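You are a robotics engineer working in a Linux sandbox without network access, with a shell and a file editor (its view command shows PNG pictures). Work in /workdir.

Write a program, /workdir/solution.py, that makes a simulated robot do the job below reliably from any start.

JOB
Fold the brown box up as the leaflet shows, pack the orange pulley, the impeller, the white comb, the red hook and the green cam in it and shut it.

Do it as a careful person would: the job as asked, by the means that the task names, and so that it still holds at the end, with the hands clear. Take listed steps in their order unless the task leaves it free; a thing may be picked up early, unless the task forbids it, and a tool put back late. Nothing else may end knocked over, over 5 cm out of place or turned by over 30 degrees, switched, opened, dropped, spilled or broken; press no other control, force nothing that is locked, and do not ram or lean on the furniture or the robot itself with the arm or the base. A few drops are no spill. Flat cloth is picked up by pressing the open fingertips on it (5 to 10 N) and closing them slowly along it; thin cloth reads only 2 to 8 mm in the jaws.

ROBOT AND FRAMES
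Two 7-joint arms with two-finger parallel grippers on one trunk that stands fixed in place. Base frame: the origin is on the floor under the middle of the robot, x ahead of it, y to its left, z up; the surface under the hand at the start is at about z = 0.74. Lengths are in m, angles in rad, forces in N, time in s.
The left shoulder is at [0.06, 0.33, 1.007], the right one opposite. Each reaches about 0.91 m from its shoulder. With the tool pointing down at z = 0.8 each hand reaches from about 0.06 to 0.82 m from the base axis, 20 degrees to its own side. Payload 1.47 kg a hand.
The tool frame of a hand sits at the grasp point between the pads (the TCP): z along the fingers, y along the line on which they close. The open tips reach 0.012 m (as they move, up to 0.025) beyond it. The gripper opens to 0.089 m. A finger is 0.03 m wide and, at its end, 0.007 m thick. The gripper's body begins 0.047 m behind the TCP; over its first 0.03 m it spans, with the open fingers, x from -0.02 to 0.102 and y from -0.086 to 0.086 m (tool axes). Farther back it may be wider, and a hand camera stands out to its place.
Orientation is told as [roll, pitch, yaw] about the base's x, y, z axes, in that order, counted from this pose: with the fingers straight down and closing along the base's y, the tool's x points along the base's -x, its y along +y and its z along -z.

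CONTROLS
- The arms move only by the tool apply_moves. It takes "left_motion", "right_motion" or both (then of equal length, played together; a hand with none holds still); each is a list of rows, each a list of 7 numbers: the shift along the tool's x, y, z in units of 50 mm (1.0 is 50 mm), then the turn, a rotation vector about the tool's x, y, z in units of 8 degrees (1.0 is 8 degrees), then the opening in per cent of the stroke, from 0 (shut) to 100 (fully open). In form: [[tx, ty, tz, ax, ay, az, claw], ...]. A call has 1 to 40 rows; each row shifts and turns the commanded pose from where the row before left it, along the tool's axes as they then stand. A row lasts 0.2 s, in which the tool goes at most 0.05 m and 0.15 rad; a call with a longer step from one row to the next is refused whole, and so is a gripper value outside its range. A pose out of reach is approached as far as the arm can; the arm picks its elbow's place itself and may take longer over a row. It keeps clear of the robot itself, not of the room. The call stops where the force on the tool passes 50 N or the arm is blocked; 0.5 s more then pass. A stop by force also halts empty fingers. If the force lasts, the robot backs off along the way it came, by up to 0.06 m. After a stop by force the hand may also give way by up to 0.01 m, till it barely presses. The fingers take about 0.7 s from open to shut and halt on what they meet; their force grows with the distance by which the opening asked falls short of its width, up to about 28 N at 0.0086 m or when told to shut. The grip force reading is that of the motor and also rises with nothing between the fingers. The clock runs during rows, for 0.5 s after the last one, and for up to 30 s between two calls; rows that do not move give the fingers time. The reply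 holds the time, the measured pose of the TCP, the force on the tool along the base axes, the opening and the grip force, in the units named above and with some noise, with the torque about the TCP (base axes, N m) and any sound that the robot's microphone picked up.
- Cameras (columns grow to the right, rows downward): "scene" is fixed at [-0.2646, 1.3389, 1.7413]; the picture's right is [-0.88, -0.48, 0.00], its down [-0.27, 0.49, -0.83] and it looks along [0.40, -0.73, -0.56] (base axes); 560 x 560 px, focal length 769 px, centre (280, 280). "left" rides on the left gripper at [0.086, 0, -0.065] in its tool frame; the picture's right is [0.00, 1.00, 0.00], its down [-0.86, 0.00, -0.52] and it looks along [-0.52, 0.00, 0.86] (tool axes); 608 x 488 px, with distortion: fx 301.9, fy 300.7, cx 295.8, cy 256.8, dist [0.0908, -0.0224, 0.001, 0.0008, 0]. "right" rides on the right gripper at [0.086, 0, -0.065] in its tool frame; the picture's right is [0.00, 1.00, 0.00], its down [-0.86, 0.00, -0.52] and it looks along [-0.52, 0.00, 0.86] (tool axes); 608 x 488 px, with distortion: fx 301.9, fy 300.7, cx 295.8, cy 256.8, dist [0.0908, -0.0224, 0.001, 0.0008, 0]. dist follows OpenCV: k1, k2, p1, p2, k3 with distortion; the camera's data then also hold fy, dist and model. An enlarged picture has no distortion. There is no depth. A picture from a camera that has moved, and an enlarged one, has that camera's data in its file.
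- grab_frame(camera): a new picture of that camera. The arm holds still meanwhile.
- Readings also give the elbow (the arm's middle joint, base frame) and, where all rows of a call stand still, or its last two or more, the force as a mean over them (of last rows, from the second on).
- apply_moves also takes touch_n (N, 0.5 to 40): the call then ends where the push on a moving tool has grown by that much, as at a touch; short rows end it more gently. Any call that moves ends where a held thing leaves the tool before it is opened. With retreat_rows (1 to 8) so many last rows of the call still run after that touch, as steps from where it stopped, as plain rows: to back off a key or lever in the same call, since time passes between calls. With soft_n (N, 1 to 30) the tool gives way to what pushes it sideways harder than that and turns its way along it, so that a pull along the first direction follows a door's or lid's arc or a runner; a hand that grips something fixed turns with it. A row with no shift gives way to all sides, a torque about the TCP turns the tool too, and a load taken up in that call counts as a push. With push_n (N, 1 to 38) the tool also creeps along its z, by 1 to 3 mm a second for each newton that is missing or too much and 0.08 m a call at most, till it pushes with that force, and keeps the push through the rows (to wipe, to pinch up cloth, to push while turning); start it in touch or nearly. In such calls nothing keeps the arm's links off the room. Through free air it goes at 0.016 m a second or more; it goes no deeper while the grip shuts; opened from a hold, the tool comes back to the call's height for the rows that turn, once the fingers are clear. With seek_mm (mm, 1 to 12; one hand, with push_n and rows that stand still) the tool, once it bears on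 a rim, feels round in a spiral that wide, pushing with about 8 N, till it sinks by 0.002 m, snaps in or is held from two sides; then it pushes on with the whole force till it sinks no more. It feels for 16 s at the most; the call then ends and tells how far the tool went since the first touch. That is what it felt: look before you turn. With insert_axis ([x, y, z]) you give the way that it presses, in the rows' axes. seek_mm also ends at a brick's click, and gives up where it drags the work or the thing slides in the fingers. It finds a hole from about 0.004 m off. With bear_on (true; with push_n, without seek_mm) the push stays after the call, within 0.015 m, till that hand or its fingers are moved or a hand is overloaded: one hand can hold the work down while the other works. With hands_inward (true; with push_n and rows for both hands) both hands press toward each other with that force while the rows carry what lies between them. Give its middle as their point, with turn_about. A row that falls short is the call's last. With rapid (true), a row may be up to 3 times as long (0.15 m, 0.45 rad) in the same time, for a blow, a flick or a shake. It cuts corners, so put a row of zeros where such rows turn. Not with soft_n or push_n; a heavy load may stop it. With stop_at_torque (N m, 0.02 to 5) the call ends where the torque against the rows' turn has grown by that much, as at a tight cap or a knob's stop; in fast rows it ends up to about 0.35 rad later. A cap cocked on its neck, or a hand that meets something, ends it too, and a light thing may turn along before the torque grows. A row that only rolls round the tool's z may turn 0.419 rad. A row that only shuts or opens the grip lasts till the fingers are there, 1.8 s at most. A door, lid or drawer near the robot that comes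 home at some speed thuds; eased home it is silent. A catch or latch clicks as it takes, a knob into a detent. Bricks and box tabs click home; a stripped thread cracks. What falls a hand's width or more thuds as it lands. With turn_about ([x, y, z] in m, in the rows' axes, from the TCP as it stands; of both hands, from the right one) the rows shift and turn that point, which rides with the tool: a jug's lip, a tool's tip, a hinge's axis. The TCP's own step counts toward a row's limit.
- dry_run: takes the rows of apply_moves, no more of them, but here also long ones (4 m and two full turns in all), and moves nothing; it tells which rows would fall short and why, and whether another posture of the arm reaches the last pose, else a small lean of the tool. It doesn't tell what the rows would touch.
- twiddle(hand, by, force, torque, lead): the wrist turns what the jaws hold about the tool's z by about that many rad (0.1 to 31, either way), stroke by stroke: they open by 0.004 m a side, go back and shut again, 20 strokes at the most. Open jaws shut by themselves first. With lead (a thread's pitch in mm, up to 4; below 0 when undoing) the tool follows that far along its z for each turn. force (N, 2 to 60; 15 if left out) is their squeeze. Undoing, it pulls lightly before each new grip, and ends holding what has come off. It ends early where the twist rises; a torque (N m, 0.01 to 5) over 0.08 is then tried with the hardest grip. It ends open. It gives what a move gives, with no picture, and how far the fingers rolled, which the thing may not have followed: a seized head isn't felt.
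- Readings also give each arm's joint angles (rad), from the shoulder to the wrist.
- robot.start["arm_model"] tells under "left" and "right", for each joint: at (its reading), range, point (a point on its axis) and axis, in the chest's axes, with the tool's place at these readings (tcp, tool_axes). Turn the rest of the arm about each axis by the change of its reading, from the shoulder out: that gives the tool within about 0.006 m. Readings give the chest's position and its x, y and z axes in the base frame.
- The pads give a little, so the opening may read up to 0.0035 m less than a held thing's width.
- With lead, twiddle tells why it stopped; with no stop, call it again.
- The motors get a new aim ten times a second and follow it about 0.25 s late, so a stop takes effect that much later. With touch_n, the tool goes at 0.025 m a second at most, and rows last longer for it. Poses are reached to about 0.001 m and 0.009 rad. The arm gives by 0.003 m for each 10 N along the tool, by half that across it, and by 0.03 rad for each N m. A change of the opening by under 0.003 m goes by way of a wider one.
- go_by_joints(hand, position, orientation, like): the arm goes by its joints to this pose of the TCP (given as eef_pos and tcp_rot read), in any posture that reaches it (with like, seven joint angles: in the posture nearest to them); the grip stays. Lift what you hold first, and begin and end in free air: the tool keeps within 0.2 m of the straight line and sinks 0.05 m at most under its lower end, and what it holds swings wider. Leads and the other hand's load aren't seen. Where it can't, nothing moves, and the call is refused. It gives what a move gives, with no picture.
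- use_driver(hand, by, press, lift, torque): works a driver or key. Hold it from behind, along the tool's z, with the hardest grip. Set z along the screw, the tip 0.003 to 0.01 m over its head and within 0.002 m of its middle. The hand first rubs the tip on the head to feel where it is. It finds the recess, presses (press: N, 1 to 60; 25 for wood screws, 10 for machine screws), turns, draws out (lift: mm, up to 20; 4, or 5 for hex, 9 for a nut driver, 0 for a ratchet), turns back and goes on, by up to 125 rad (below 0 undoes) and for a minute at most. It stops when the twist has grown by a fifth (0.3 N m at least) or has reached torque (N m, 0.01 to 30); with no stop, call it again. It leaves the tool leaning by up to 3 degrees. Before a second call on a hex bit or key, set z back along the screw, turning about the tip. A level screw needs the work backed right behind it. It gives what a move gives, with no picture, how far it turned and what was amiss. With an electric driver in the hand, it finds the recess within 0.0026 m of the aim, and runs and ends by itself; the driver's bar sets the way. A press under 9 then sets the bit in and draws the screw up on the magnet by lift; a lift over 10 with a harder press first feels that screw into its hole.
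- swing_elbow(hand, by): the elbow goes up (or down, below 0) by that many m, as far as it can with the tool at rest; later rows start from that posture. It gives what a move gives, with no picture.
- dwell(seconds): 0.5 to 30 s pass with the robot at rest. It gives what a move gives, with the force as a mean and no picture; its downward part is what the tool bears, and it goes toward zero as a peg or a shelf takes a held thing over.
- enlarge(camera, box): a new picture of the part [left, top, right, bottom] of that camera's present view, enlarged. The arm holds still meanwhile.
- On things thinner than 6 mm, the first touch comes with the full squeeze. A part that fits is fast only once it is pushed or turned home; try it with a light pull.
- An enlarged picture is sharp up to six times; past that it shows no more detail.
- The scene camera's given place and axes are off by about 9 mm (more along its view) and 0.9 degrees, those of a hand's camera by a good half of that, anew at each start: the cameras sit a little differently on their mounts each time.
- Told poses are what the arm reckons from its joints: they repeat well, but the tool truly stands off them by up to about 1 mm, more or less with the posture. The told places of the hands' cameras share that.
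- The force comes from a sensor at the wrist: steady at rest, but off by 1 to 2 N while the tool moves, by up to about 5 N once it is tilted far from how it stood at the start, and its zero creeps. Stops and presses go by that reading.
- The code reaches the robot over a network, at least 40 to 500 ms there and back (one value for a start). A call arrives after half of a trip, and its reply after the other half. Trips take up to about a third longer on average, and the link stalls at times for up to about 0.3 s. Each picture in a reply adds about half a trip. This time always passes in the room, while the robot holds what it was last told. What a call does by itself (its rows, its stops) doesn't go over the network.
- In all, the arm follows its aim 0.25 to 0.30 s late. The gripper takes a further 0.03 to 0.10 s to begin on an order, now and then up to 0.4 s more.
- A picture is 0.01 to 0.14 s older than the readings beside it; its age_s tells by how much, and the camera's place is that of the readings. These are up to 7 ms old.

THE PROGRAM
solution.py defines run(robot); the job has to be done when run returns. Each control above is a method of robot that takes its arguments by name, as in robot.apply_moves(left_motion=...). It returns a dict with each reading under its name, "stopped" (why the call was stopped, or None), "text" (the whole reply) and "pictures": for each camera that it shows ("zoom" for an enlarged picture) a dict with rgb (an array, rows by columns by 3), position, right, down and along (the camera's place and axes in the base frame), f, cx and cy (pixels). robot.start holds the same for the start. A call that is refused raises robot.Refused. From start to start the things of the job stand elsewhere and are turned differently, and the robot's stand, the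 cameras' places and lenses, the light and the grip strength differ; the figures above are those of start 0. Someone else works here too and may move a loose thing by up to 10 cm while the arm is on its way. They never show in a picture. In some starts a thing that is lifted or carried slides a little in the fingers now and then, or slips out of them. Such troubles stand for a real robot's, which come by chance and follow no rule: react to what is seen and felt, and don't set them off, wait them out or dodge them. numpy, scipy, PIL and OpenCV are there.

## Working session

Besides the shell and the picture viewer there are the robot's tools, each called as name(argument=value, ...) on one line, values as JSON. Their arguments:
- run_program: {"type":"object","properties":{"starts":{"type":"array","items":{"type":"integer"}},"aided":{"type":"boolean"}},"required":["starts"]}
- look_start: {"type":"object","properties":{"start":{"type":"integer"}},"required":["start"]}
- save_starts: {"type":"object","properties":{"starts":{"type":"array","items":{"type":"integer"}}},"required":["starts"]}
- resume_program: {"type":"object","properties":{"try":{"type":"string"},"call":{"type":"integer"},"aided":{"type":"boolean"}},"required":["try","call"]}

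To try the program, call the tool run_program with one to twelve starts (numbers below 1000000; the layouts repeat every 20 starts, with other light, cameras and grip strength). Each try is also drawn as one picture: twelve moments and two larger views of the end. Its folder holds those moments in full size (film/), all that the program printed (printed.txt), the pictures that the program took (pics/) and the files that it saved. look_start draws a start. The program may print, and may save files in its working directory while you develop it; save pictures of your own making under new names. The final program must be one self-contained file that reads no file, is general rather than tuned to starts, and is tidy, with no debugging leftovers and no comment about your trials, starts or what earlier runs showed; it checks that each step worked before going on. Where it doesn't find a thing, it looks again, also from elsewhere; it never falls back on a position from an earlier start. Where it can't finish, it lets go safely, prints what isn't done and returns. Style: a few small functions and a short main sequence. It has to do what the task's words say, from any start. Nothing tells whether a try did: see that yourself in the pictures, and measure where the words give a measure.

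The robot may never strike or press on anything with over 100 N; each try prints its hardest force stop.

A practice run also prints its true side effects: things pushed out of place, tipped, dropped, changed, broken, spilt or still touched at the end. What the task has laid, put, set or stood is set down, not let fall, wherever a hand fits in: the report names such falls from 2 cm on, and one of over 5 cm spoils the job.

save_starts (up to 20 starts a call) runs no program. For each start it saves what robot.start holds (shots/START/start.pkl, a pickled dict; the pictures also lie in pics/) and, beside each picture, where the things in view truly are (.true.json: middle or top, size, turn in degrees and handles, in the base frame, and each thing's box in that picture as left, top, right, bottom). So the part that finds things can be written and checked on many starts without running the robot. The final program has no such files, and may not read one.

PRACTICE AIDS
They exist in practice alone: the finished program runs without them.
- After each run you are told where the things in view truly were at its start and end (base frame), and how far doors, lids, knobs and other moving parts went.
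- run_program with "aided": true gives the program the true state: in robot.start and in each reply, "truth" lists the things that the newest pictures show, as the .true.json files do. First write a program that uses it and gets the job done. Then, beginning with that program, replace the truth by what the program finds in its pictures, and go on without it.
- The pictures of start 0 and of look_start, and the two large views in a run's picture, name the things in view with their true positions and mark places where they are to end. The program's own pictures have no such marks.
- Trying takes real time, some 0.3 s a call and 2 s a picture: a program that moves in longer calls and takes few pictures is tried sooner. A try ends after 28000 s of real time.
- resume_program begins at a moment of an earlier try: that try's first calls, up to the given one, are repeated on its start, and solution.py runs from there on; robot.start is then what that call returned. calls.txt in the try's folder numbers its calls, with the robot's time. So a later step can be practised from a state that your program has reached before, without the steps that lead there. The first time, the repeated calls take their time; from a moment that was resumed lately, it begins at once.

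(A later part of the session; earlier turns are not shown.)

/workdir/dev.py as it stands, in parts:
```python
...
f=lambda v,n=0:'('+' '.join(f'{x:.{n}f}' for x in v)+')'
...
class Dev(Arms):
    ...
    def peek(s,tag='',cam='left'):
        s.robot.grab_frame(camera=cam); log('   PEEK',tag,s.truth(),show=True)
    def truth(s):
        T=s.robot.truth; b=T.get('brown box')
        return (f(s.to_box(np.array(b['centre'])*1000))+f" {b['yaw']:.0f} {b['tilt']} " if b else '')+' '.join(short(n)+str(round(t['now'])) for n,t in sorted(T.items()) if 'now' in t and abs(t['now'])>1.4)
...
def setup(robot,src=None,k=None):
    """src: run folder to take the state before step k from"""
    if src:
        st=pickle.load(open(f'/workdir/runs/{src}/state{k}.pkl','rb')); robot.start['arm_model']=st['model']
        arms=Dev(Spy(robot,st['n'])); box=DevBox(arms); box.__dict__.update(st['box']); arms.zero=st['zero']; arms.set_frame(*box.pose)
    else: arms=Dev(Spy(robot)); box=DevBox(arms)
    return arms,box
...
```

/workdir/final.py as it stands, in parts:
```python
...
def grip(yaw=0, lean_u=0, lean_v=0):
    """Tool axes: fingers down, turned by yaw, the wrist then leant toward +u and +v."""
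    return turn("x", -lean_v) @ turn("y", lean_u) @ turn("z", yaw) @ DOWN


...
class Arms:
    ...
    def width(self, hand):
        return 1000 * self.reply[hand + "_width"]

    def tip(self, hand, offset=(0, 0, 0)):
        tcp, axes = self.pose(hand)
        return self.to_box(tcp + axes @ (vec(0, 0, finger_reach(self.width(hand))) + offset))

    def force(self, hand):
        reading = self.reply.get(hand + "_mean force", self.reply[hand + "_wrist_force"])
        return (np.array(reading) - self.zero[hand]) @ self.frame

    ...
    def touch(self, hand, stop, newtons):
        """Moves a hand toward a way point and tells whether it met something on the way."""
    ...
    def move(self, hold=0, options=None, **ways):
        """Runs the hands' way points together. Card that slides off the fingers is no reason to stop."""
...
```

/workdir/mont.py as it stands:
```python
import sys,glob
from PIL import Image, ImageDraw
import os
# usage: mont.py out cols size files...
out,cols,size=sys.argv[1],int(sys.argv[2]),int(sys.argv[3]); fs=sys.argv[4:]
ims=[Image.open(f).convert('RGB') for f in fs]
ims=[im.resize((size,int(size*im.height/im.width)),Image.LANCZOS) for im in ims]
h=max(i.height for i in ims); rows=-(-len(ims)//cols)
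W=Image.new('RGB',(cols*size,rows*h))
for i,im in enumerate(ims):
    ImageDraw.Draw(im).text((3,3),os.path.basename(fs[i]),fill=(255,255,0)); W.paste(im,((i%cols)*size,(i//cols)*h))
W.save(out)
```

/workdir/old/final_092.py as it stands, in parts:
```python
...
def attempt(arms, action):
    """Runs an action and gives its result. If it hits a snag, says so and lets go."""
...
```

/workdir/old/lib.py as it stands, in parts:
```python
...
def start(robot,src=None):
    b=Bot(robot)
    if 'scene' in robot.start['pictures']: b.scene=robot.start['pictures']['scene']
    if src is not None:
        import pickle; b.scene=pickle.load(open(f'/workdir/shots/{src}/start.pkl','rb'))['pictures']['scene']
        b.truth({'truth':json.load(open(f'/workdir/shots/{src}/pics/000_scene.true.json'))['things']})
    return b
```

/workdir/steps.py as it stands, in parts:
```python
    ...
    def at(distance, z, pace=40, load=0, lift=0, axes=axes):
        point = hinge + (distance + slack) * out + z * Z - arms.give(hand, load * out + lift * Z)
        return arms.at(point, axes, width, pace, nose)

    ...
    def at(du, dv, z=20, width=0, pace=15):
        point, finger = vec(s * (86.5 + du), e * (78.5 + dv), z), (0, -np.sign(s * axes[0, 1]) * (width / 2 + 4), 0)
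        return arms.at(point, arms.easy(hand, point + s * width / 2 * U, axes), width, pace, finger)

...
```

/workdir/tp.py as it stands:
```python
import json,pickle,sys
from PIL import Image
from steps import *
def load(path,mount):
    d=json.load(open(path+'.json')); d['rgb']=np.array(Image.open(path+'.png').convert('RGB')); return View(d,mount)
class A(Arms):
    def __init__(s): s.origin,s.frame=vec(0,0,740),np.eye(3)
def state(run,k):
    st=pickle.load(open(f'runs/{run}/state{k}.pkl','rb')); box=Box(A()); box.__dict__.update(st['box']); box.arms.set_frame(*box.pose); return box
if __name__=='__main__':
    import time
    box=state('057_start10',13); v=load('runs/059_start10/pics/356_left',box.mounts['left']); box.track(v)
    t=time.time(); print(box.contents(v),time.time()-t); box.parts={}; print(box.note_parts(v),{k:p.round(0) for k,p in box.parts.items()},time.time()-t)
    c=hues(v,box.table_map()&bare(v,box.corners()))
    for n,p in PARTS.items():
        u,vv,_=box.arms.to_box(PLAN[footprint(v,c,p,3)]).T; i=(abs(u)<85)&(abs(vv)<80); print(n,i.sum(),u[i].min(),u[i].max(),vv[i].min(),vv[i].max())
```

View /workdir/pics/m1.png

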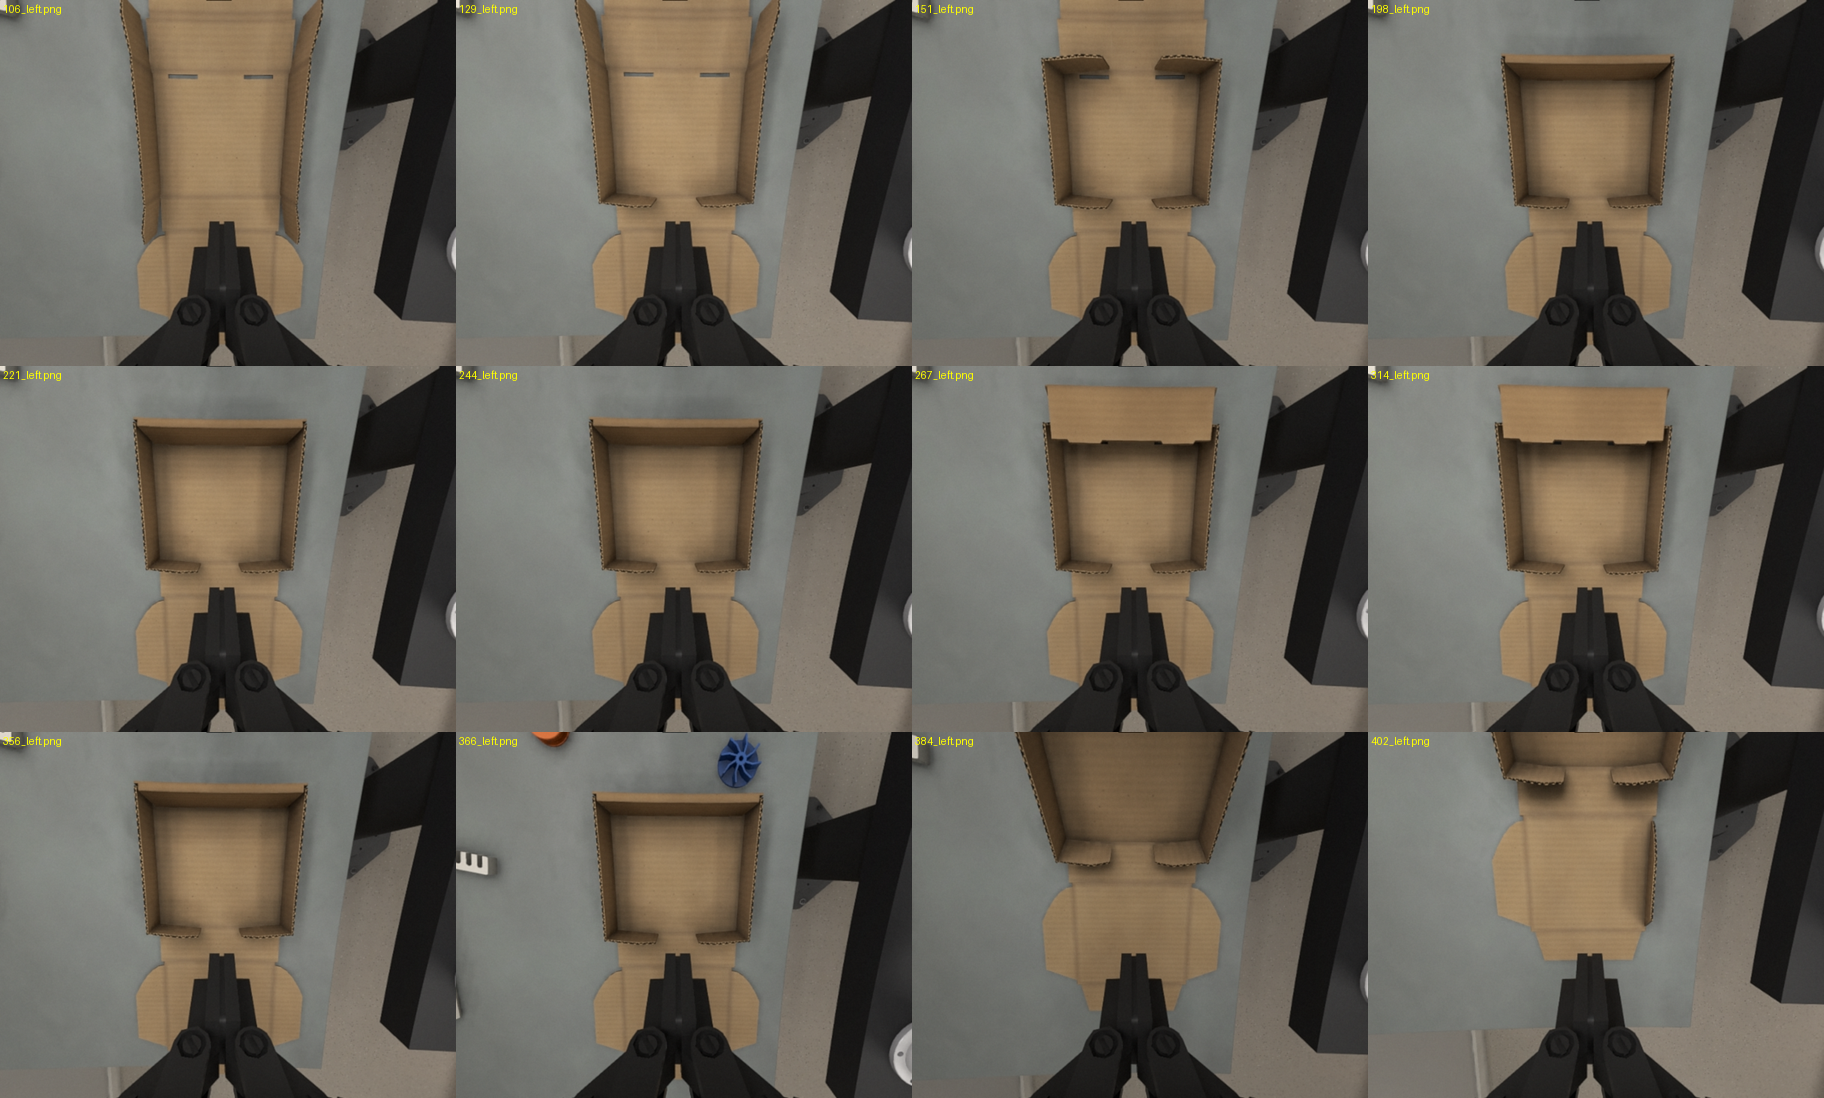

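View /workdir/pics/m2.png

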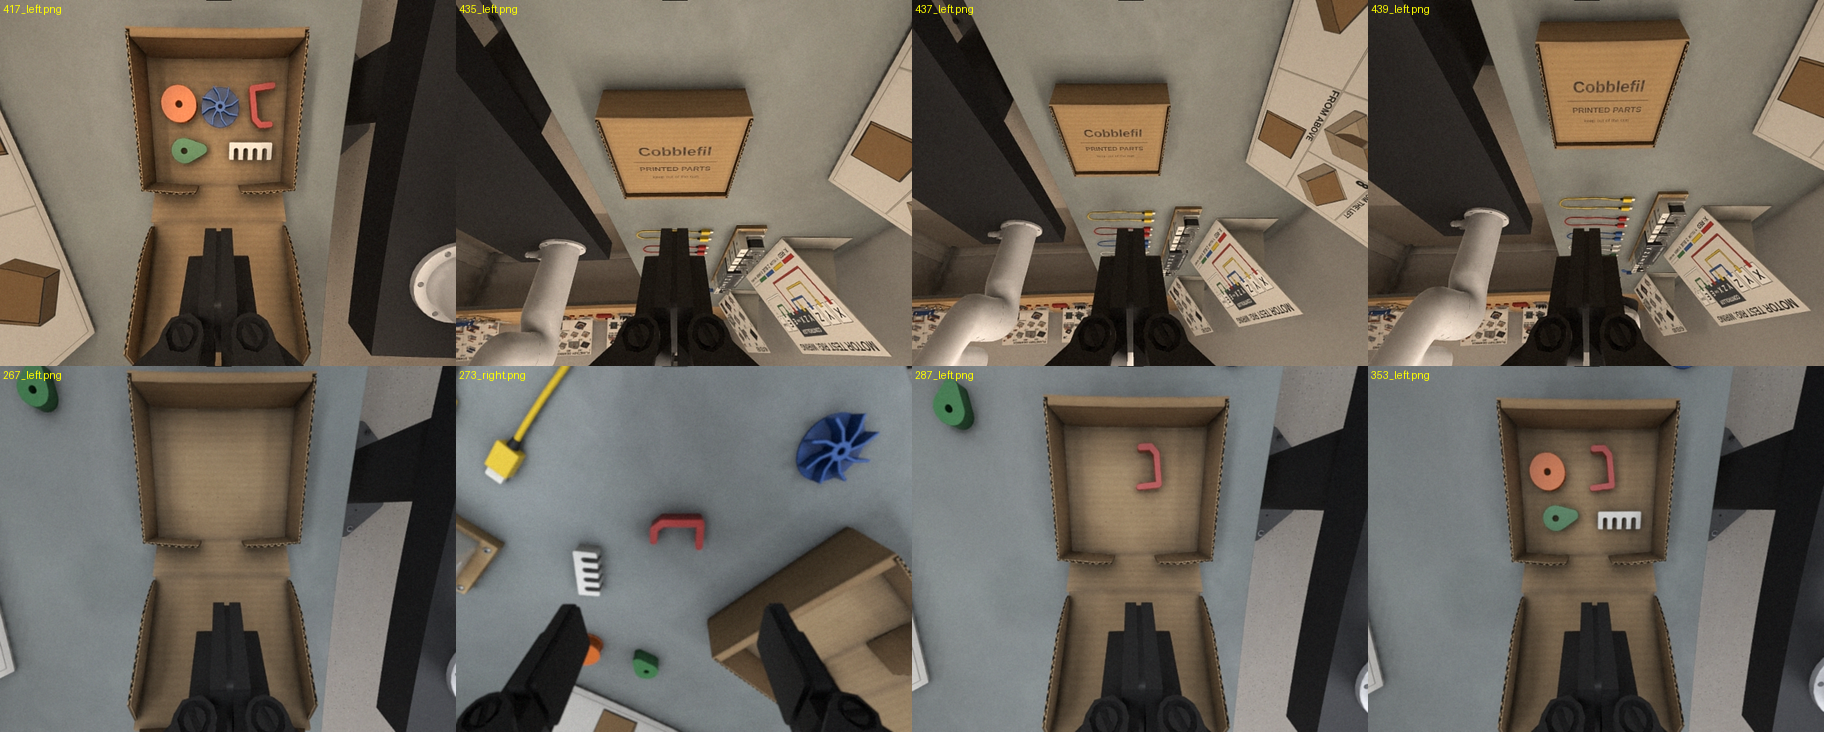

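```bash
cd /workdir && cat dev.py dev_solution.py sol.sh lg.sh
```

```text
import sys,json,pickle,inspect,time,traceback,os
import core,vision,steps
from steps import *
np.set_printoptions(precision=1,suppress=True,linewidth=200)
f=lambda v,n=0:'('+' '.join(f'{x:.{n}f}' for x in v)+')'
short=lambda n:''.join(w[0] for w in n.split()[2:])
class Spy:
    """wraps the robot: counts calls, logs"""
    def __init__(s,r,base=0): s.r=r; s.start=r.start; s.Refused=r.Refused; s.n=base; s.truth={}
    def __getattr__(s,k):
        def call(**a):
            r=getattr(s.r,k)(**a); s.n+=1
            if k=='grab_frame': s.truth={t['name']:t for t in r.get('truth',[])}
            return r
        return call
LOG=open('log.txt','w')
def log(*a,show=False):
    print(*a,file=LOG,flush=True)
    if show: print(*a)
class Dev(Arms):
    verbose=False; joints=True
    def move(s,hold=0,options=None,**ways):
        ok=False
        try: super().move(hold,options,**ways); ok=True
        finally:
            fr=[x for x in inspect.stack(0)[1:] if x.function not in('move','travel','touch')][0]; r=s.reply; o=f"#{s.robot.n}[{r['t']}] {fr.function}:{fr.lineno}"
            for h in ways: o+=f" {h[0].upper()}{f(s.tip(h),1)} e{f((s.pose(h)[0]-s.aim[h].tcp)@s.frame)} F{f(s.force(h))}"+(f" w{s.width(h):.1f}" if s.width(h)>0.2 else '')+(' J'+f(np.degrees(r[h+'_joint angles'])) if s.joints else '')
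            extra=[l for l in r['text'].split('\n') if l and not l.startswith(('stops so far','left_','right_','chest','t:','left joints','right joints'))]
            log(o,*[e[:200] for e in extra],show=s.verbose or (not ok and not options))
    def fly(s,hand,stop):
        try: super().fly(hand,stop)
        finally:
            r=s.reply; extra=[l for l in r['text'].split('\n') if l and not l.startswith(('stops so far','left_','right_','chest','t:','left joints','right joints'))]
            log(f"#{s.robot.n}[{r['t']}] fly {hand[0].upper()}{f(s.tip(hand))} e{f(s.pose(hand)[0]-stop.tcp)} J{f(np.degrees(r[hand+'_joint angles']))}",*[e[:200] for e in extra],show=s.verbose or bool(extra))
    def peek(s,tag='',cam='left'):
        s.robot.grab_frame(camera=cam); log('   PEEK',tag,s.truth(),show=True)
    def truth(s):
        T=s.robot.truth; b=T.get('brown box')
        return (f(s.to_box(np.array(b['centre'])*1000))+f" {b['yaw']:.0f} {b['tilt']} " if b else '')+' '.join(short(n)+str(round(t['now'])) for n,t in sorted(T.items()) if 'now' in t and abs(t['now'])>1.4)
class DevBox(Box):
    def believe(s,pose,folds,share):
        ok=super().believe(pose,folds,share); nm=lambda k:k if isinstance(k,str) else k[0]+''.join('-+'[i>0] for i in k[1:])
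        log(f'   FIT #{s.arms.robot.n} {share:.2f}',pose,' '.join(f'{nm(k)}{folds[k]:.0f}' for k in s.loose),'| true',s.arms.truth(),show=s.show)
        return ok
    loose=(); show=False
    def track(s,view,loose): s.loose=list(loose); return super().track(view,loose)
    def note_parts(s,view):
        seen=super().note_parts(view); T=s.arms.robot.truth
        log(f'   PARTS #{s.arms.robot.n}',*[n.split()[-1]+'m%.0f'%s.parts[n][0]+(f(np.r_[s.parts[n][1:3]-1000*np.array(T[n]['centre'][:2]),(s.parts[n][3]-T[n]['yaw']+45)%90-45]) if n in T else f(s.parts[n][1:])) for n in seen])
        return seen
def setup(robot,src=None,k=None):
    """src: run folder to take the state before step k from"""
    if src:
        st=pickle.load(open(f'/workdir/runs/{src}/state{k}.pkl','rb')); robot.start['arm_model']=st['model']
        arms=Dev(Spy(robot,st['n'])); box=DevBox(arms); box.__dict__.update(st['box']); arms.zero=st['zero']; arms.set_frame(*box.pose)
    else: arms=Dev(Spy(robot)); box=DevBox(arms)
    return arms,box
def dev_attempt(arms,action):
    try: return action()
    except (Snag,arms.robot.Refused) as e:
        log(f'SNAG #{arms.robot.n}',e,[f'{x.name}:{x.lineno}' for x in traceback.extract_tb(e.__traceback__) if x.name not in('<lambda>','move','dev_attempt')],show=True); let_go(arms)
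steps.attempt=dev_attempt
def play(arms,box,first=0,last=99):
    for k,(name,action,check,*a) in enumerate(steps.STEPS):
        if not first<=k<=last: continue
        pickle.dump(dict(model=arms.model,n=arms.robot.n,zero=arms.zero,box={q:v for q,v in box.__dict__.items() if q!='arms'}),open(f'state{k}.pkl','wb'))
        if k==1: log('TABLE',f(box.table))
        log(f'STEP {k} #{arms.robot.n} t{arms.reply["t"]:.0f} {name}')
        def checked(*a):
            ok=check(*a)
            if not ok: log('CHECK FAILED',k,name,f'#{arms.robot.n}',box.packed if k==11 else arms.truth(),show=True)
            return ok
        if not dev_attempt(arms,lambda: achieve(arms,box,action,checked,*a)): return False
    return True
import sys; sys.path.insert(0,'/workdir')
from dev import *
def run(robot):
    arms,box=setup(robot); print('DONE' if play(arms,box) else 'FAILED')
#!/bin/bash
printf 'import sys; sys.path.insert(0,"/workdir")\nfrom exp import *\ndef run(robot): %s\n' "$1" > /workdir/solution.py
#!/bin/bash
# lg.sh run from-pattern [n]
sed -n "/$2/,\$p" runs/$1/log.txt | grep -v "fly [LR]\|park:" | sed 's/J([^)]*)//g' | cut -c1-${4:-190} | head -${3:-30}
```

```bash
cd /workdir && grep -n grab_frame runs/092_start313/calls.txt | head -22 | tr '\n' ';'; echo; sed -n 130,185p runs/092_start313/calls.txt | tr '\n' ';'; echo; grep -n grab_frame runs/092_start320/calls.txt | tr '\n' ';'; ls runs/092_start313/film; cat recon.py
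```

```text
3:3 3.3 s grab_frame;5:5 4.9 s grab_frame;7:7 9.7 s grab_frame;9:9 13.5 s grab_frame;11:11 16.0 s grab_frame;13:13 21.8 s grab_frame;30:30 71.1 s grab_frame;46:46 100.5 s grab_frame;63:63 149.9 s grab_frame;81:81 197.6 s grab_frame;99:99 268.4 s grab_frame;117:117 334.3 s grab_frame;160:160 429.4 s grab_frame;181:181 479.8 s grab_frame;202:202 531.5 s grab_frame;223:223 583.3 s grab_frame;267:267 691.0 s grab_frame;306:306 778.8 s grab_frame;316:316 796.4 s grab_frame;333:333 839.2 s grab_frame;350:350 890.7 s grab_frame;368:368 938.2 s grab_frame;
130 371.8 s apply_moves;131 376.1 s apply_moves;132 378.2 s apply_moves;133 379.6 s apply_moves;134 380.9 s apply_moves;135 382.4 s apply_moves;136 383.9 s apply_moves;137 385.3 s apply_moves;138 386.6 s apply_moves;139 387.9 s apply_moves;140 390.0 s apply_moves;141 391.7 s apply_moves;142 393.0 s apply_moves;143 394.7 s apply_moves;144 396.5 s apply_moves;145 398.1 s apply_moves;146 399.6 s apply_moves;147 402.5 s apply_moves;148 403.6 s apply_moves;149 405.7 s apply_moves;150 408.9 s apply_moves;151 410.4 s apply_moves;152 413.5 s apply_moves;153 416.5 s apply_moves;154 417.6 s apply_moves;155 419.3 s apply_moves;156 420.9 s apply_moves;157 425.6 s go_by_joints;158 427.3 s go_by_joints;159 429.2 s apply_moves;160 429.4 s grab_frame;161 431.2 s apply_moves;162 435.5 s go_by_joints;163 436.5 s go_by_joints;164 439.6 s apply_moves;165 442.3 s apply_moves;166 444.2 s apply_moves;167 449.7 s apply_moves;168 452.7 s apply_moves;169 453.7 s apply_moves;170 455.7 s apply_moves;171 458.6 s apply_moves;172 459.7 s apply_moves;173 463.0 s apply_moves;174 465.9 s apply_moves;175 467.0 s apply_moves;176 469.2 s apply_moves;177 471.3 s apply_moves;178 476.0 s go_by_joints;179 477.7 s go_by_joints;180 479.6 s apply_moves;181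 479.8 s grab_frame;182 482.4 s apply_moves;183 486.7 s go_by_joints;184 487.6 s go_by_joints;185 490.7 s apply_moves;
3:3 3.2 s grab_frame;5:5 4.7 s grab_frame;7:7 9.3 s grab_frame;9:9 13.0 s grab_frame;11:11 15.3 s grab_frame;13:13 20.9 s grab_frame;31:31 76.5 s grab_frame;48:48 125.0 s grab_frame;65:65 170.4 s grab_frame;83:83 242.8 s grab_frame;101:101 310.8 s grab_frame;137:137 391.2 s grab_frame;147:147 409.0 s grab_frame;164:164 450.1 s grab_frame;181:181 498.4 s grab_frame;198:198 543.0 s grab_frame;215:215 588.2 s grab_frame;224:224 609.9 s grab_frame;230:230 617.8 s grab_frame;243:243 647.2 s grab_frame;249:249 660.0 s grab_frame;264:264 689.1 s grab_frame;270:270 698.5 s grab_frame;285:285 724.5 s grab_frame;291:291 733.2 s grab_frame;306:306 765.3 s grab_frame;312:312 772.9 s grab_frame;327:327 796.2 s grab_frame;332:332 802.4 s grab_frame;349:349 850.7 s grab_frame;00_0s.png
01_40s.png
02_93s.png
03_139s.png
04_199s.png
05_292s.png
06_456s.png
07_628s.png
08_775s.png
09_919s.png
10_1135s.png
11_1259s.png
"""recon.py run survey-pics(6) later-pic -> state pickle for a resume of an unaided run"""
import sys,pickle,json
from tp import *
run=sys.argv[1]; P=f'runs/{run}/pics/'
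import glob,os
names=sorted(os.path.basename(p)[:-4] for p in glob.glob(P+'*.png') if not os.path.basename(p).startswith('000'))
box=Box(A())
views=[load(P+n,box.mounts[n.split('_')[1]]) for n in names[:6]]
pose=search([views[1],views[4]],{},vec(440,120,0),(176,176,51))
print(box.believe(*fit(views,{},pose,mounts=list(box.mounts.values()))),box.pose,box.mounts)
box.table=table_edges(views[1],views[0],box.corners())
for v in views: box.note_parts(v)
print(box.table,box.parts)
exp=[{},*[{('side',-1):85,('ear',-1,-1):-12,('ear',-1,1):-12}]*int(sys.argv[3]),{('side',1):85,('ear',1,-1):-12,('ear',1,1):-12}]
exp+=[{n:85 for s in(-1,1) for n in(('side',s),('ear',s,e))} for e in(1,-1)]
zones = [(0, -97, 87, 97), (0, 0, 140, 138), (0, -212, 35, 20), (0, 0, 178, 20)]
box.pose=work_spot(box, range(170, 241, 5), 180, zones); print('goal',box.pose)
for n,e in zip(names[6:],exp):
    print(n,box.track(load(P+n,box.mounts['left']),e),box.pose.round(1),{k:round(v) for k,v in box.folds.items()})
old=pickle.load(open('runs/074_start33/state5.pkl','rb'))
pickle.dump(dict(model=old['model'],n=int(sys.argv[2]),zero={h:np.zeros(3) for h in HANDS},box={q:v for q,v in box.__dict__.items() if q!='arms'}),open(f'runs/{run}/state5.pkl','wb'))
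```

```bash
cd /workdir
sed -n 100,160p runs/092_start313/calls.txt | tr '\n' ';'; python3 recon.py 092_start313 117 2; python3 mont.py pics/m1.png 3 600 runs/092_start313/pics/{040,061,084,106,129,151}_left.png
```

```text
100 270.7 s apply_moves;101 275.0 s go_by_joints;102 276.2 s go_by_joints;103 279.4 s apply_moves;104 282.0 s apply_moves;105 283.2 s apply_moves;106 291.9 s apply_moves;107 299.5 s apply_moves;108 302.6 s apply_moves;109 311.4 s apply_moves;110 318.9 s apply_moves;111 322.0 s apply_moves;112 324.1 s apply_moves;113 325.6 s apply_moves;114 330.4 s go_by_joints;115 332.2 s go_by_joints;116 334.1 s apply_moves;117 334.3 s grab_frame;118 335.7 s apply_moves;119 340.0 s go_by_joints;120 341.2 s go_by_joints;121 344.3 s apply_moves;122 347.0 s apply_moves;123 348.1 s apply_moves;124 350.9 s apply_moves;125 353.8 s apply_moves;126 355.5 s apply_moves;127 364.2 s apply_moves;128 365.6 s apply_moves;129 368.1 s apply_moves;130 371.8 s apply_moves;131 376.1 s apply_moves;132 378.2 s apply_moves;133 379.6 s apply_moves;134 380.9 s apply_moves;135 382.4 s apply_moves;136 383.9 s apply_moves;137 385.3 s apply_moves;138 386.6 s apply_moves;139 387.9 s apply_moves;140 390.0 s apply_moves;141 391.7 s apply_moves;142 393.0 s apply_moves;143 394.7 s apply_moves;144 396.5 s apply_moves;145 398.1 s apply_moves;146 399.6 s apply_moves;147 402.5 s apply_moves;148 403.6 s apply_moves;149 405.7 s apply_moves;150 408.9 s apply_moves;151 410.4 s apply_moves;152 413.5 s apply_moves;153 416.5 s apply_moves;154 417.6 s apply_moves;155 419.3 s apply_moves;156 420.9 s apply_moves;157 425.6 s go_by_joints;158 427.3 s go_by_joints;159 429.2 s apply_moves;160 429.4 s grab_frame;True [464.21344741 165.8705344   27.11688116] {'left': array([ 0.74314393, -0.7244805 ,  0.69680645,  0.12996638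, -0.63980159,
        0.17711902]), 'right': array([-2.91218523, -0.94886895,  0.42375723,  0.16200774,  0.09397916,
       -0.0548775 ])}
(np.float64(291.652162517016), np.float64(510.3764428671061)) {'red hook': array([  3.35631616, 511.70160519, -69.03921764,  12.        ]), 'white comb': array([  6.24944346, 715.41449496,  49.01507684,  80.        ]), 'orange pulley': array([   2.39588694,  598.20699909, -103.98765929,   68.        ]), 'green cam': array([   0. ,  432. , -176.5,   90. ]), 'impeller': array([ 1.73891204e-01,  3.82624147e+02, -6.53794374e+01,  1.02000000e+02])}
goal [454.65216252 190.           0.        ]
040_left True [462.8 191.7   2.6] {}
061_left True [454.6 189.6   1.3] {('side', -1): -2, ('ear', -1, -1): 1, ('ear', -1, 1): 2}
084_left True [453.8 189.7   1.4] {('side', -1): 85, ('ear', -1, -1): -10, ('ear', -1, 1): -11}
106_left True [453.9 190.    1.4] {('side', -1): 85, ('ear', -1, -1): -10, ('ear', -1, 1): -11, ('side', 1): 84, ('ear', 1, -1): -9, ('ear', 1, 1): -8}
129_left True [454.4 189.4   1.4] {('side', -1): 85, ('ear', -1, -1): -10, ('ear', -1, 1): 91, ('side', 1): 85, ('ear', 1, -1): -9, ('ear', 1, 1): 91}
151_left True [455.1 189.5   1.4] {('side', -1): 85, ('ear', -1, -1): 89, ('ear', -1, 1): 91, ('side', 1): 85, ('ear', 1, -1): 89, ('ear', 1, 1): 91}
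```

```bash
cd /workdir && ./sol.sh "roll(robot,V4,src='092_start313')" && cat solution.py
```

```text
import sys; sys.path.insert(0,"/workdir")
from exp import *
def run(robot): roll(robot,V4,src='092_start313')
```

resume_program(try="092_start313", call=129, aided=true)

```text
start 313: the program ran to its end; ended at 402 s after 18 calls; force stops 0; side effects: order box is still touched; order box roll is still touched; picture: runs/093_start313/film.png
truly, at the start (base frame, m): brown box middle [0.464, 0.165, 0.741], turned 27.0 degrees; orange pulley middle [0.598, -0.103, 0.748], turned 83.0 degrees; brown box inside top [0.463, 0.167, 0.743], turned 27.0 degrees; impeller middle [0.382, -0.068, 0.748], turned 102.0 degrees; white comb middle [0.715, 0.048, 0.748], turned 169.0 degrees; red hook middle [0.512, -0.07, 0.748], turned -165.0 degrees; green cam middle [0.431, -0.175, 0.748], turned 177.0 degrees; yellow lead middle [0.424, -0.3, 0.743]; yellow plug middle [0.534, -0.276, 0.745], turned -90.0 degrees; brown box left side middle [0.363, 0.113, 0.741], turned to -0.0 degrees (shut 90.0, open 0.0); brown box left front ear middle [0.412, 0.018, 0.741], turned to -0.0 degrees (shut 90.0, open 0.0); brown box front wall middle [0.513, 0.069, 0.741], turned to -0.0 degrees (shut 90.0, open 0.0); yellow plug middle [0.534, -0.324, 0.745], turned -90.0 degrees; brown box back wall middle [0.414, 0.261, 0.741], turned to -0.0 degrees (shut 90.0, open 0.0); brown box wall top middle [0.527, 0.042, 0.741], turned to -0.0 degrees (shut 90.0, open 0.0); brown box inner wall middle [0.54, 0.016, 0.741], turned to -0.0 degrees (shut 90.0, open 0.0)
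truly, at the end (base frame, m): brown box middle [0.455, 0.19, 0.741], turned 2.0 degrees; orange pulley middle [0.598, -0.103, 0.748], turned 83.0 degrees; brown box inside top [0.455, 0.192, 0.743], turned 2.0 degrees; impeller middle [0.382, -0.068, 0.748], turned 102.0 degrees; white comb middle [0.715, 0.048, 0.748], turned 169.0 degrees; red hook middle [0.502, -0.141, 0.748], turned 176.0 degrees; green cam middle [0.431, -0.175, 0.748], turned 177.0 degrees; brown box wall top middle [0.457, 0.112, 0.795], turned to 81.4 degrees (shut 90.0, open 0.0); brown box inner wall middle [0.457, 0.116, 0.769], turned to 97.7 degrees (shut 90.0, open 0.0); brown box front wall middle [0.458, 0.109, 0.768], turned to 90.5 degrees (shut 90.0, open 0.0); brown box back wall middle [0.453, 0.298, 0.742], turned to 0.3 degrees (shut 90.0, open 0.0); brown box right back ear middle [0.511, 0.272, 0.769], turned to 84.8 degrees (shut 90.0, open 0.0); brown box left back ear middle [0.395, 0.269, 0.769], turned to 84.9 degrees (shut 90.0, open 0.0); brown box left front ear middle [0.4, 0.111, 0.769], turned to 90.8 degrees (shut 90.0, open 0.0); brown box right front ear middle [0.515, 0.114, 0.769], turned to 90.8 degrees (shut 90.0, open 0.0); brown box right side middle [0.542, 0.192, 0.768], turned to 88.8 degrees (shut 90.0, open 0.0)
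truly, parts that move: brown box left side turns from 90 (shut) to 0 (open) degrees: -0 at the start, -0 to 145.9 on the way, 83.7 at the end; brown box left front ear turns from 90 (shut) to 0 (open) degrees: -0 at the start, -26.5 to 152.8 on the way, 90.8 at the end; brown box front wall turns from 90 (shut) to 0 (open) degrees: -0 at the start, -0 to 91.1 on the way, 90.5 at the end; brown box back wall turns from 90 (shut) to 0 (open) degrees: -0 at the start, -1.2 to 0.3 on the way, 0.3 at the end; brown box wall top turns from 90 (shut) to 0 (open) degrees: -0 at the start, -0.3 to 97.4 on the way, 81.4 at the end; brown box inner wall turns from 90 (shut) to 0 (open) degrees: -0 at the start, -0 to 109.1 on the way, 97.7 at the end; brown box left back ear turns from 90 (shut) to 0 (open) degrees: 0 at the start, -26.4 to 151.6 on the way, 84.9 at the end; brown box right side turns from 90 (shut) to 0 (open) degrees: -0 at the start, -0 to 144.7 on the way, 88.8 at the end
 (-0.0 -89.9 74.1) (0 -1 0) w50 fw90 iw3 lfe91 wt15 
(-24, 84) (0.3 -77.4 67.9) (0 -3 2) w51 fw91 iw10 lfe97 wt27 
(-26, 68) (0.9 -70.3 58.5) (0 0 6) w44 fw91 iw12 lfe96 wt46 
(-22, 58) (0.5 -74.1 52.2) (-0 1 7) w43 fw87 iw12 lfe93 wt64 
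(-8, 52) (1.0 -86.3 48.0) (-0 2 9) w39 fw77 iw12 lfe88 wt80 
(-26, 64) (0.4 -73.8 52.2) (2 -1 2) w45 fw91 iw5 lfe96 wt62 
(-21, 52) (0.8 -75.0 45.1) (1 1 5) w40 fw85 iw10 lfe91 wt84 
(-21, 41) (0.8 -72.4 42.3) (-2 -3 13) w30 fw84 iw23 lfe90 wt89 
(-26, 28) (-0.2 -67.9 27.7) (0 1 6) w30 fw89 iw41 lfe90 wt97 
(-33, 12) (-0.7 -66.0 13.3) (-0 1 4) w35 fw89 iw51 lfe90 wt97 
(-24, 6) (-0.7 -71.2 10.2) (-2 -2 7) w30 fw89 iw63 lfe90 wt97 
(-16, 7) (-0.4 -72.6 10.5) (0 3 3) w23 fw89 iw84 lfe90 wt82 
(-9, 8) (-0.5 -75.0 10.8) (1 4 4) w16 fw89 iw99 lfe90 wt73 
 (-0.5 -77.8 10.9) (1 3 4) w9 fw90 iw109 lfe90 wt71 
 (0.3 -78.5 75.8) (1 -0 0) w30 fw90 iw103 lfe90 wt76 
 (-0.4 -73.6 56.4) (-4 -4 13) w0 fw90 iw98 lfe91 wt81 CLICKCLICK
```

```bash
cd /workdir && cat >> exp.py <<'EOF'
def presses(robot,src='092_start313'):
    arms,box=setup(robot,src,5); arms.joints=False
    print(robot.start['text'][-400:])
    def show(tag=''):
        arms.robot.truth={t['name']:t for t in arms.reply.get('truth',[])}
        print(tag,f(arms.tip('right'),1),f(arms.force('right')),'w%.0f'%arms.width('right'),arms.truth(),'CLICK'*arms.clicks,arms.reply['stopped'])
    show(); arms.peek('','right'); arms.peek('','scene')
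    for u in (0,-45,45):
        arms.move(right=[arms.at((u, -74, 80), grip(180), 0, 8)]); show()
        arms.touch("right", arms.at((u, -74, 48), grip(180), 0, 3), 18); show(); arms.peek('','scene')
        arms.move(right=[arms.at((u, -74, 80), grip(180))]); show(); arms.peek('','scene')
EOF
./sol.sh "presses(robot)"
```

```text
(no output)
```

resume_program(try="092_start313", call=145, aided=true)

```text
start 313: the program ran to its end; ended at 419 s after 17 calls; force stops 0; side effects: order box is still touched; picture: runs/094_start313/film.png
truly, at the start (base frame, m): brown box middle [0.464, 0.165, 0.741], turned 27.0 degrees; orange pulley middle [0.598, -0.103, 0.748], turned 83.0 degrees; brown box inside top [0.463, 0.167, 0.743], turned 27.0 degrees; impeller middle [0.382, -0.068, 0.748], turned 102.0 degrees; white comb middle [0.715, 0.048, 0.748], turned 169.0 degrees; red hook middle [0.512, -0.07, 0.748], turned -165.0 degrees; green cam middle [0.431, -0.175, 0.748], turned 177.0 degrees; yellow lead middle [0.424, -0.3, 0.743]; yellow plug middle [0.534, -0.276, 0.745], turned -90.0 degrees; brown box left side middle [0.363, 0.113, 0.741], turned to -0.0 degrees (shut 90.0, open 0.0); brown box left front ear middle [0.412, 0.018, 0.741], turned to -0.0 degrees (shut 90.0, open 0.0); brown box front wall middle [0.513, 0.069, 0.741], turned to -0.0 degrees (shut 90.0, open 0.0); yellow plug middle [0.534, -0.324, 0.745], turned -90.0 degrees; brown box back wall middle [0.414, 0.261, 0.741], turned to -0.0 degrees (shut 90.0, open 0.0); brown box wall top middle [0.527, 0.042, 0.741], turned to -0.0 degrees (shut 90.0, open 0.0); brown box inner wall middle [0.54, 0.016, 0.741], turned to -0.0 degrees (shut 90.0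, open 0.0)
truly, at the end (base frame, m): brown box middle [0.456, 0.19, 0.741], turned 2.0 degrees; brown box inside top [0.456, 0.191, 0.743], turned 2.0 degrees; impeller middle [0.382, -0.068, 0.748], turned 102.0 degrees; white comb middle [0.715, 0.048, 0.748], turned 169.0 degrees; brown box back wall middle [0.453, 0.298, 0.742], turned to 0.3 degrees (shut 90.0, open 0.0); brown box right back ear middle [0.511, 0.272, 0.769], turned to 84.8 degrees (shut 90.0, open 0.0); brown box left back ear middle [0.395, 0.269, 0.769], turned to 84.9 degrees (shut 90.0, open 0.0); brown box wall top middle [0.458, 0.111, 0.796], turned to 69.8 degrees (shut 90.0, open 0.0); brown box right front ear middle [0.516, 0.113, 0.769], turned to 89.6 degrees (shut 90.0, open 0.0); brown box inner wall middle [0.458, 0.116, 0.771], turned to 107.2 degrees (shut 90.0, open 0.0); brown box front wall middle [0.458, 0.108, 0.768], turned to 89.7 degrees (shut 90.0, open 0.0); brown box right side middle [0.543, 0.192, 0.768], turned to 88.3 degrees (shut 90.0, open 0.0); brown box left side middle [0.369, 0.187, 0.768], turned to 88.3 degrees (shut 90.0, open 0.0); brown box left front ear middle [0.4, 0.11, 0.769], turned to 89.6 degrees (shut 90.0, open 0.0); brown box lid middle [0.45, 0.401, 0.742], turned to -0.3 degrees (shut 90.0, open 0.0); brown box right lid wing middle [0.552, 0.407, 0.742], turned to 0.1 degrees (shut 90.0, open 0.0)
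truly, parts that move: brown box left side turns from 90 (shut) to 0 (open) degrees: -0 at the start, -0 to 90.5 on the way, 88.3 at the end; brown box left front ear turns from 90 (shut) to 0 (open) degrees: -0 at the start, -0 to 98 on the way, 89.6 at the end; brown box front wall turns from 90 (shut) to 0 (open) degrees: -0 at the start, -0 to 91 on the way, 89.7 at the end; brown box back wall turns from 90 (shut) to 0 (open) degrees: -0 at the start, -0 to 0.3 on the way, 0.3 at the end; brown box wall top turns from 90 (shut) to 0 (open) degrees: -0 at the start, -0 to 98.2 on the way, 69.8 at the end; brown box inner wall turns from 90 (shut) to 0 (open) degrees: -0 at the start, -0 to 108.3 on the way, 107.2 at the end; brown box right back ear turns from 90 (shut) to 0 (open) degrees: 84.8 at the start, 84.8 to 84.8 on the way, 84.8 at the end; brown box left back ear turns from 90 (shut) to 0 (open) degrees: 84.9 at the start, 84.9 to 84.9 on the way, 84.9 at the end
t_wrist_force: [-0.1, 0.3, -0.4]
right_moment: [-0.05, -0.01, 0.0]
right_width: 0.0297
right_grasp_force: 0.1
right_joint angles: [0.983, 0.552, -0.175, 1.67, 0.117, 0.93, 0.737]
right_elbow: [0.1771, -0.1709, 1.23]
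right joints allow a turn about the tool's z of: [2.793, -4.363]
chest position: [-0.0004, -0.0001, 1.007]
chest axes: [[1.0, 0.0, 0.0003], [0.0, 1.0, 0.0001], [-0.0003, -0.0001, 1.0]]
 (-0.7 -79.4 75.2) (-0 0 -0) w30 (1 0 1) 2 0 fw90 iw108 lbe85 lfe90 ls88 rbe85 rfe90 rs88 wt70  None
   PEEK  (1 0 1) 2 0 fw90 iw108 lbe85 lfe90 ls88 rbe85 rfe90 rs88 wt70
   PEEK  (1 0 1) 2 0 fw90 iw108 lbe85 lfe90 ls88 rbe85 rfe90 rs88 wt70
 (0.0 -73.9 80.4) (-0 0 0) w0 (1 0 1) 2 0 fw90 iw108 lbe85 lfe90 ls88 rbe85 rfe90 rs88 wt70  None
 (0.1 -72.2 56.8) (-5 -4 14) w0 (1 0 1) 2 0 fw90 iw108 lbe85 lfe90 ls88 rbe85 rfe90 rs88 wt69  None
   PEEK  (1 0 1) 2 0 fw90 iw108 lbe85 lfe90 ls88 rbe85 rfe90 rs88 wt69
 (0.2 -72.9 80.6) (0 0 1) w0 (1 0 1) 2 0 fw90 iw108 lbe85 lfe90 ls88 rbe85 rfe90 rs88 wt70  None
   PEEK  (1 0 1) 2 0 fw90 iw108 lbe85 lfe90 ls88 rbe85 rfe90 rs88 wt70
 (-45.0 -73.2 80.2) (0 0 0) w0 (1 0 1) 2 0 fw90 iw108 lbe85 lfe90 ls88 rbe85 rfe90 rs88 wt70  None
 (-44.3 -71.8 56.7) (-3 -4 13) w0 (1 0 1) 2 0 fw90 iw108 lbe85 lfe90 ls88 rbe85 rfe90 rs88 wt70  None
   PEEK  (1 0 1) 2 0 fw90 iw108 lbe85 lfe90 ls88 rbe85 rfe90 rs88 wt70
 (-45.2 -73.3 80.2) (-0 1 0) w0 (1 0 1) 2 0 fw90 iw107 lbe85 lfe90 ls88 rbe85 rfe90 rs88 wt70  None
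   PEEK  (1 0 1) 2 0 fw90 iw107 lbe85 lfe90 ls88 rbe85 rfe90 rs88 wt70
 (44.9 -72.6 80.2) (-0 0 0) w0 (1 0 1) 2 0 fw90 iw107 lbe85 lfe90 ls88 rbe85 rfe90 rs88 wt70  None
 (45.6 -72.4 57.0) (-5 -4 12) w0 (1 0 1) 2 0 fw90 iw108 lbe85 lfe90 ls88 rbe85 rfe90 rs88 wt69  None
   PEEK  (1 0 1) 2 0 fw90 iw108 lbe85 lfe90 ls88 rbe85 rfe90 rs88 wt69
 (44.8 -72.9 80.4) (-0 0 0) w0 (1 0 1) 2 0 fw90 iw107 lbe85 lfe90 ls88 rbe85 rfe90 rs88 wt70  None
   PEEK  (1 0 1) 2 0 fw90 iw107 lbe85 lfe90 ls88 rbe85 rfe90 rs88 wt70
```

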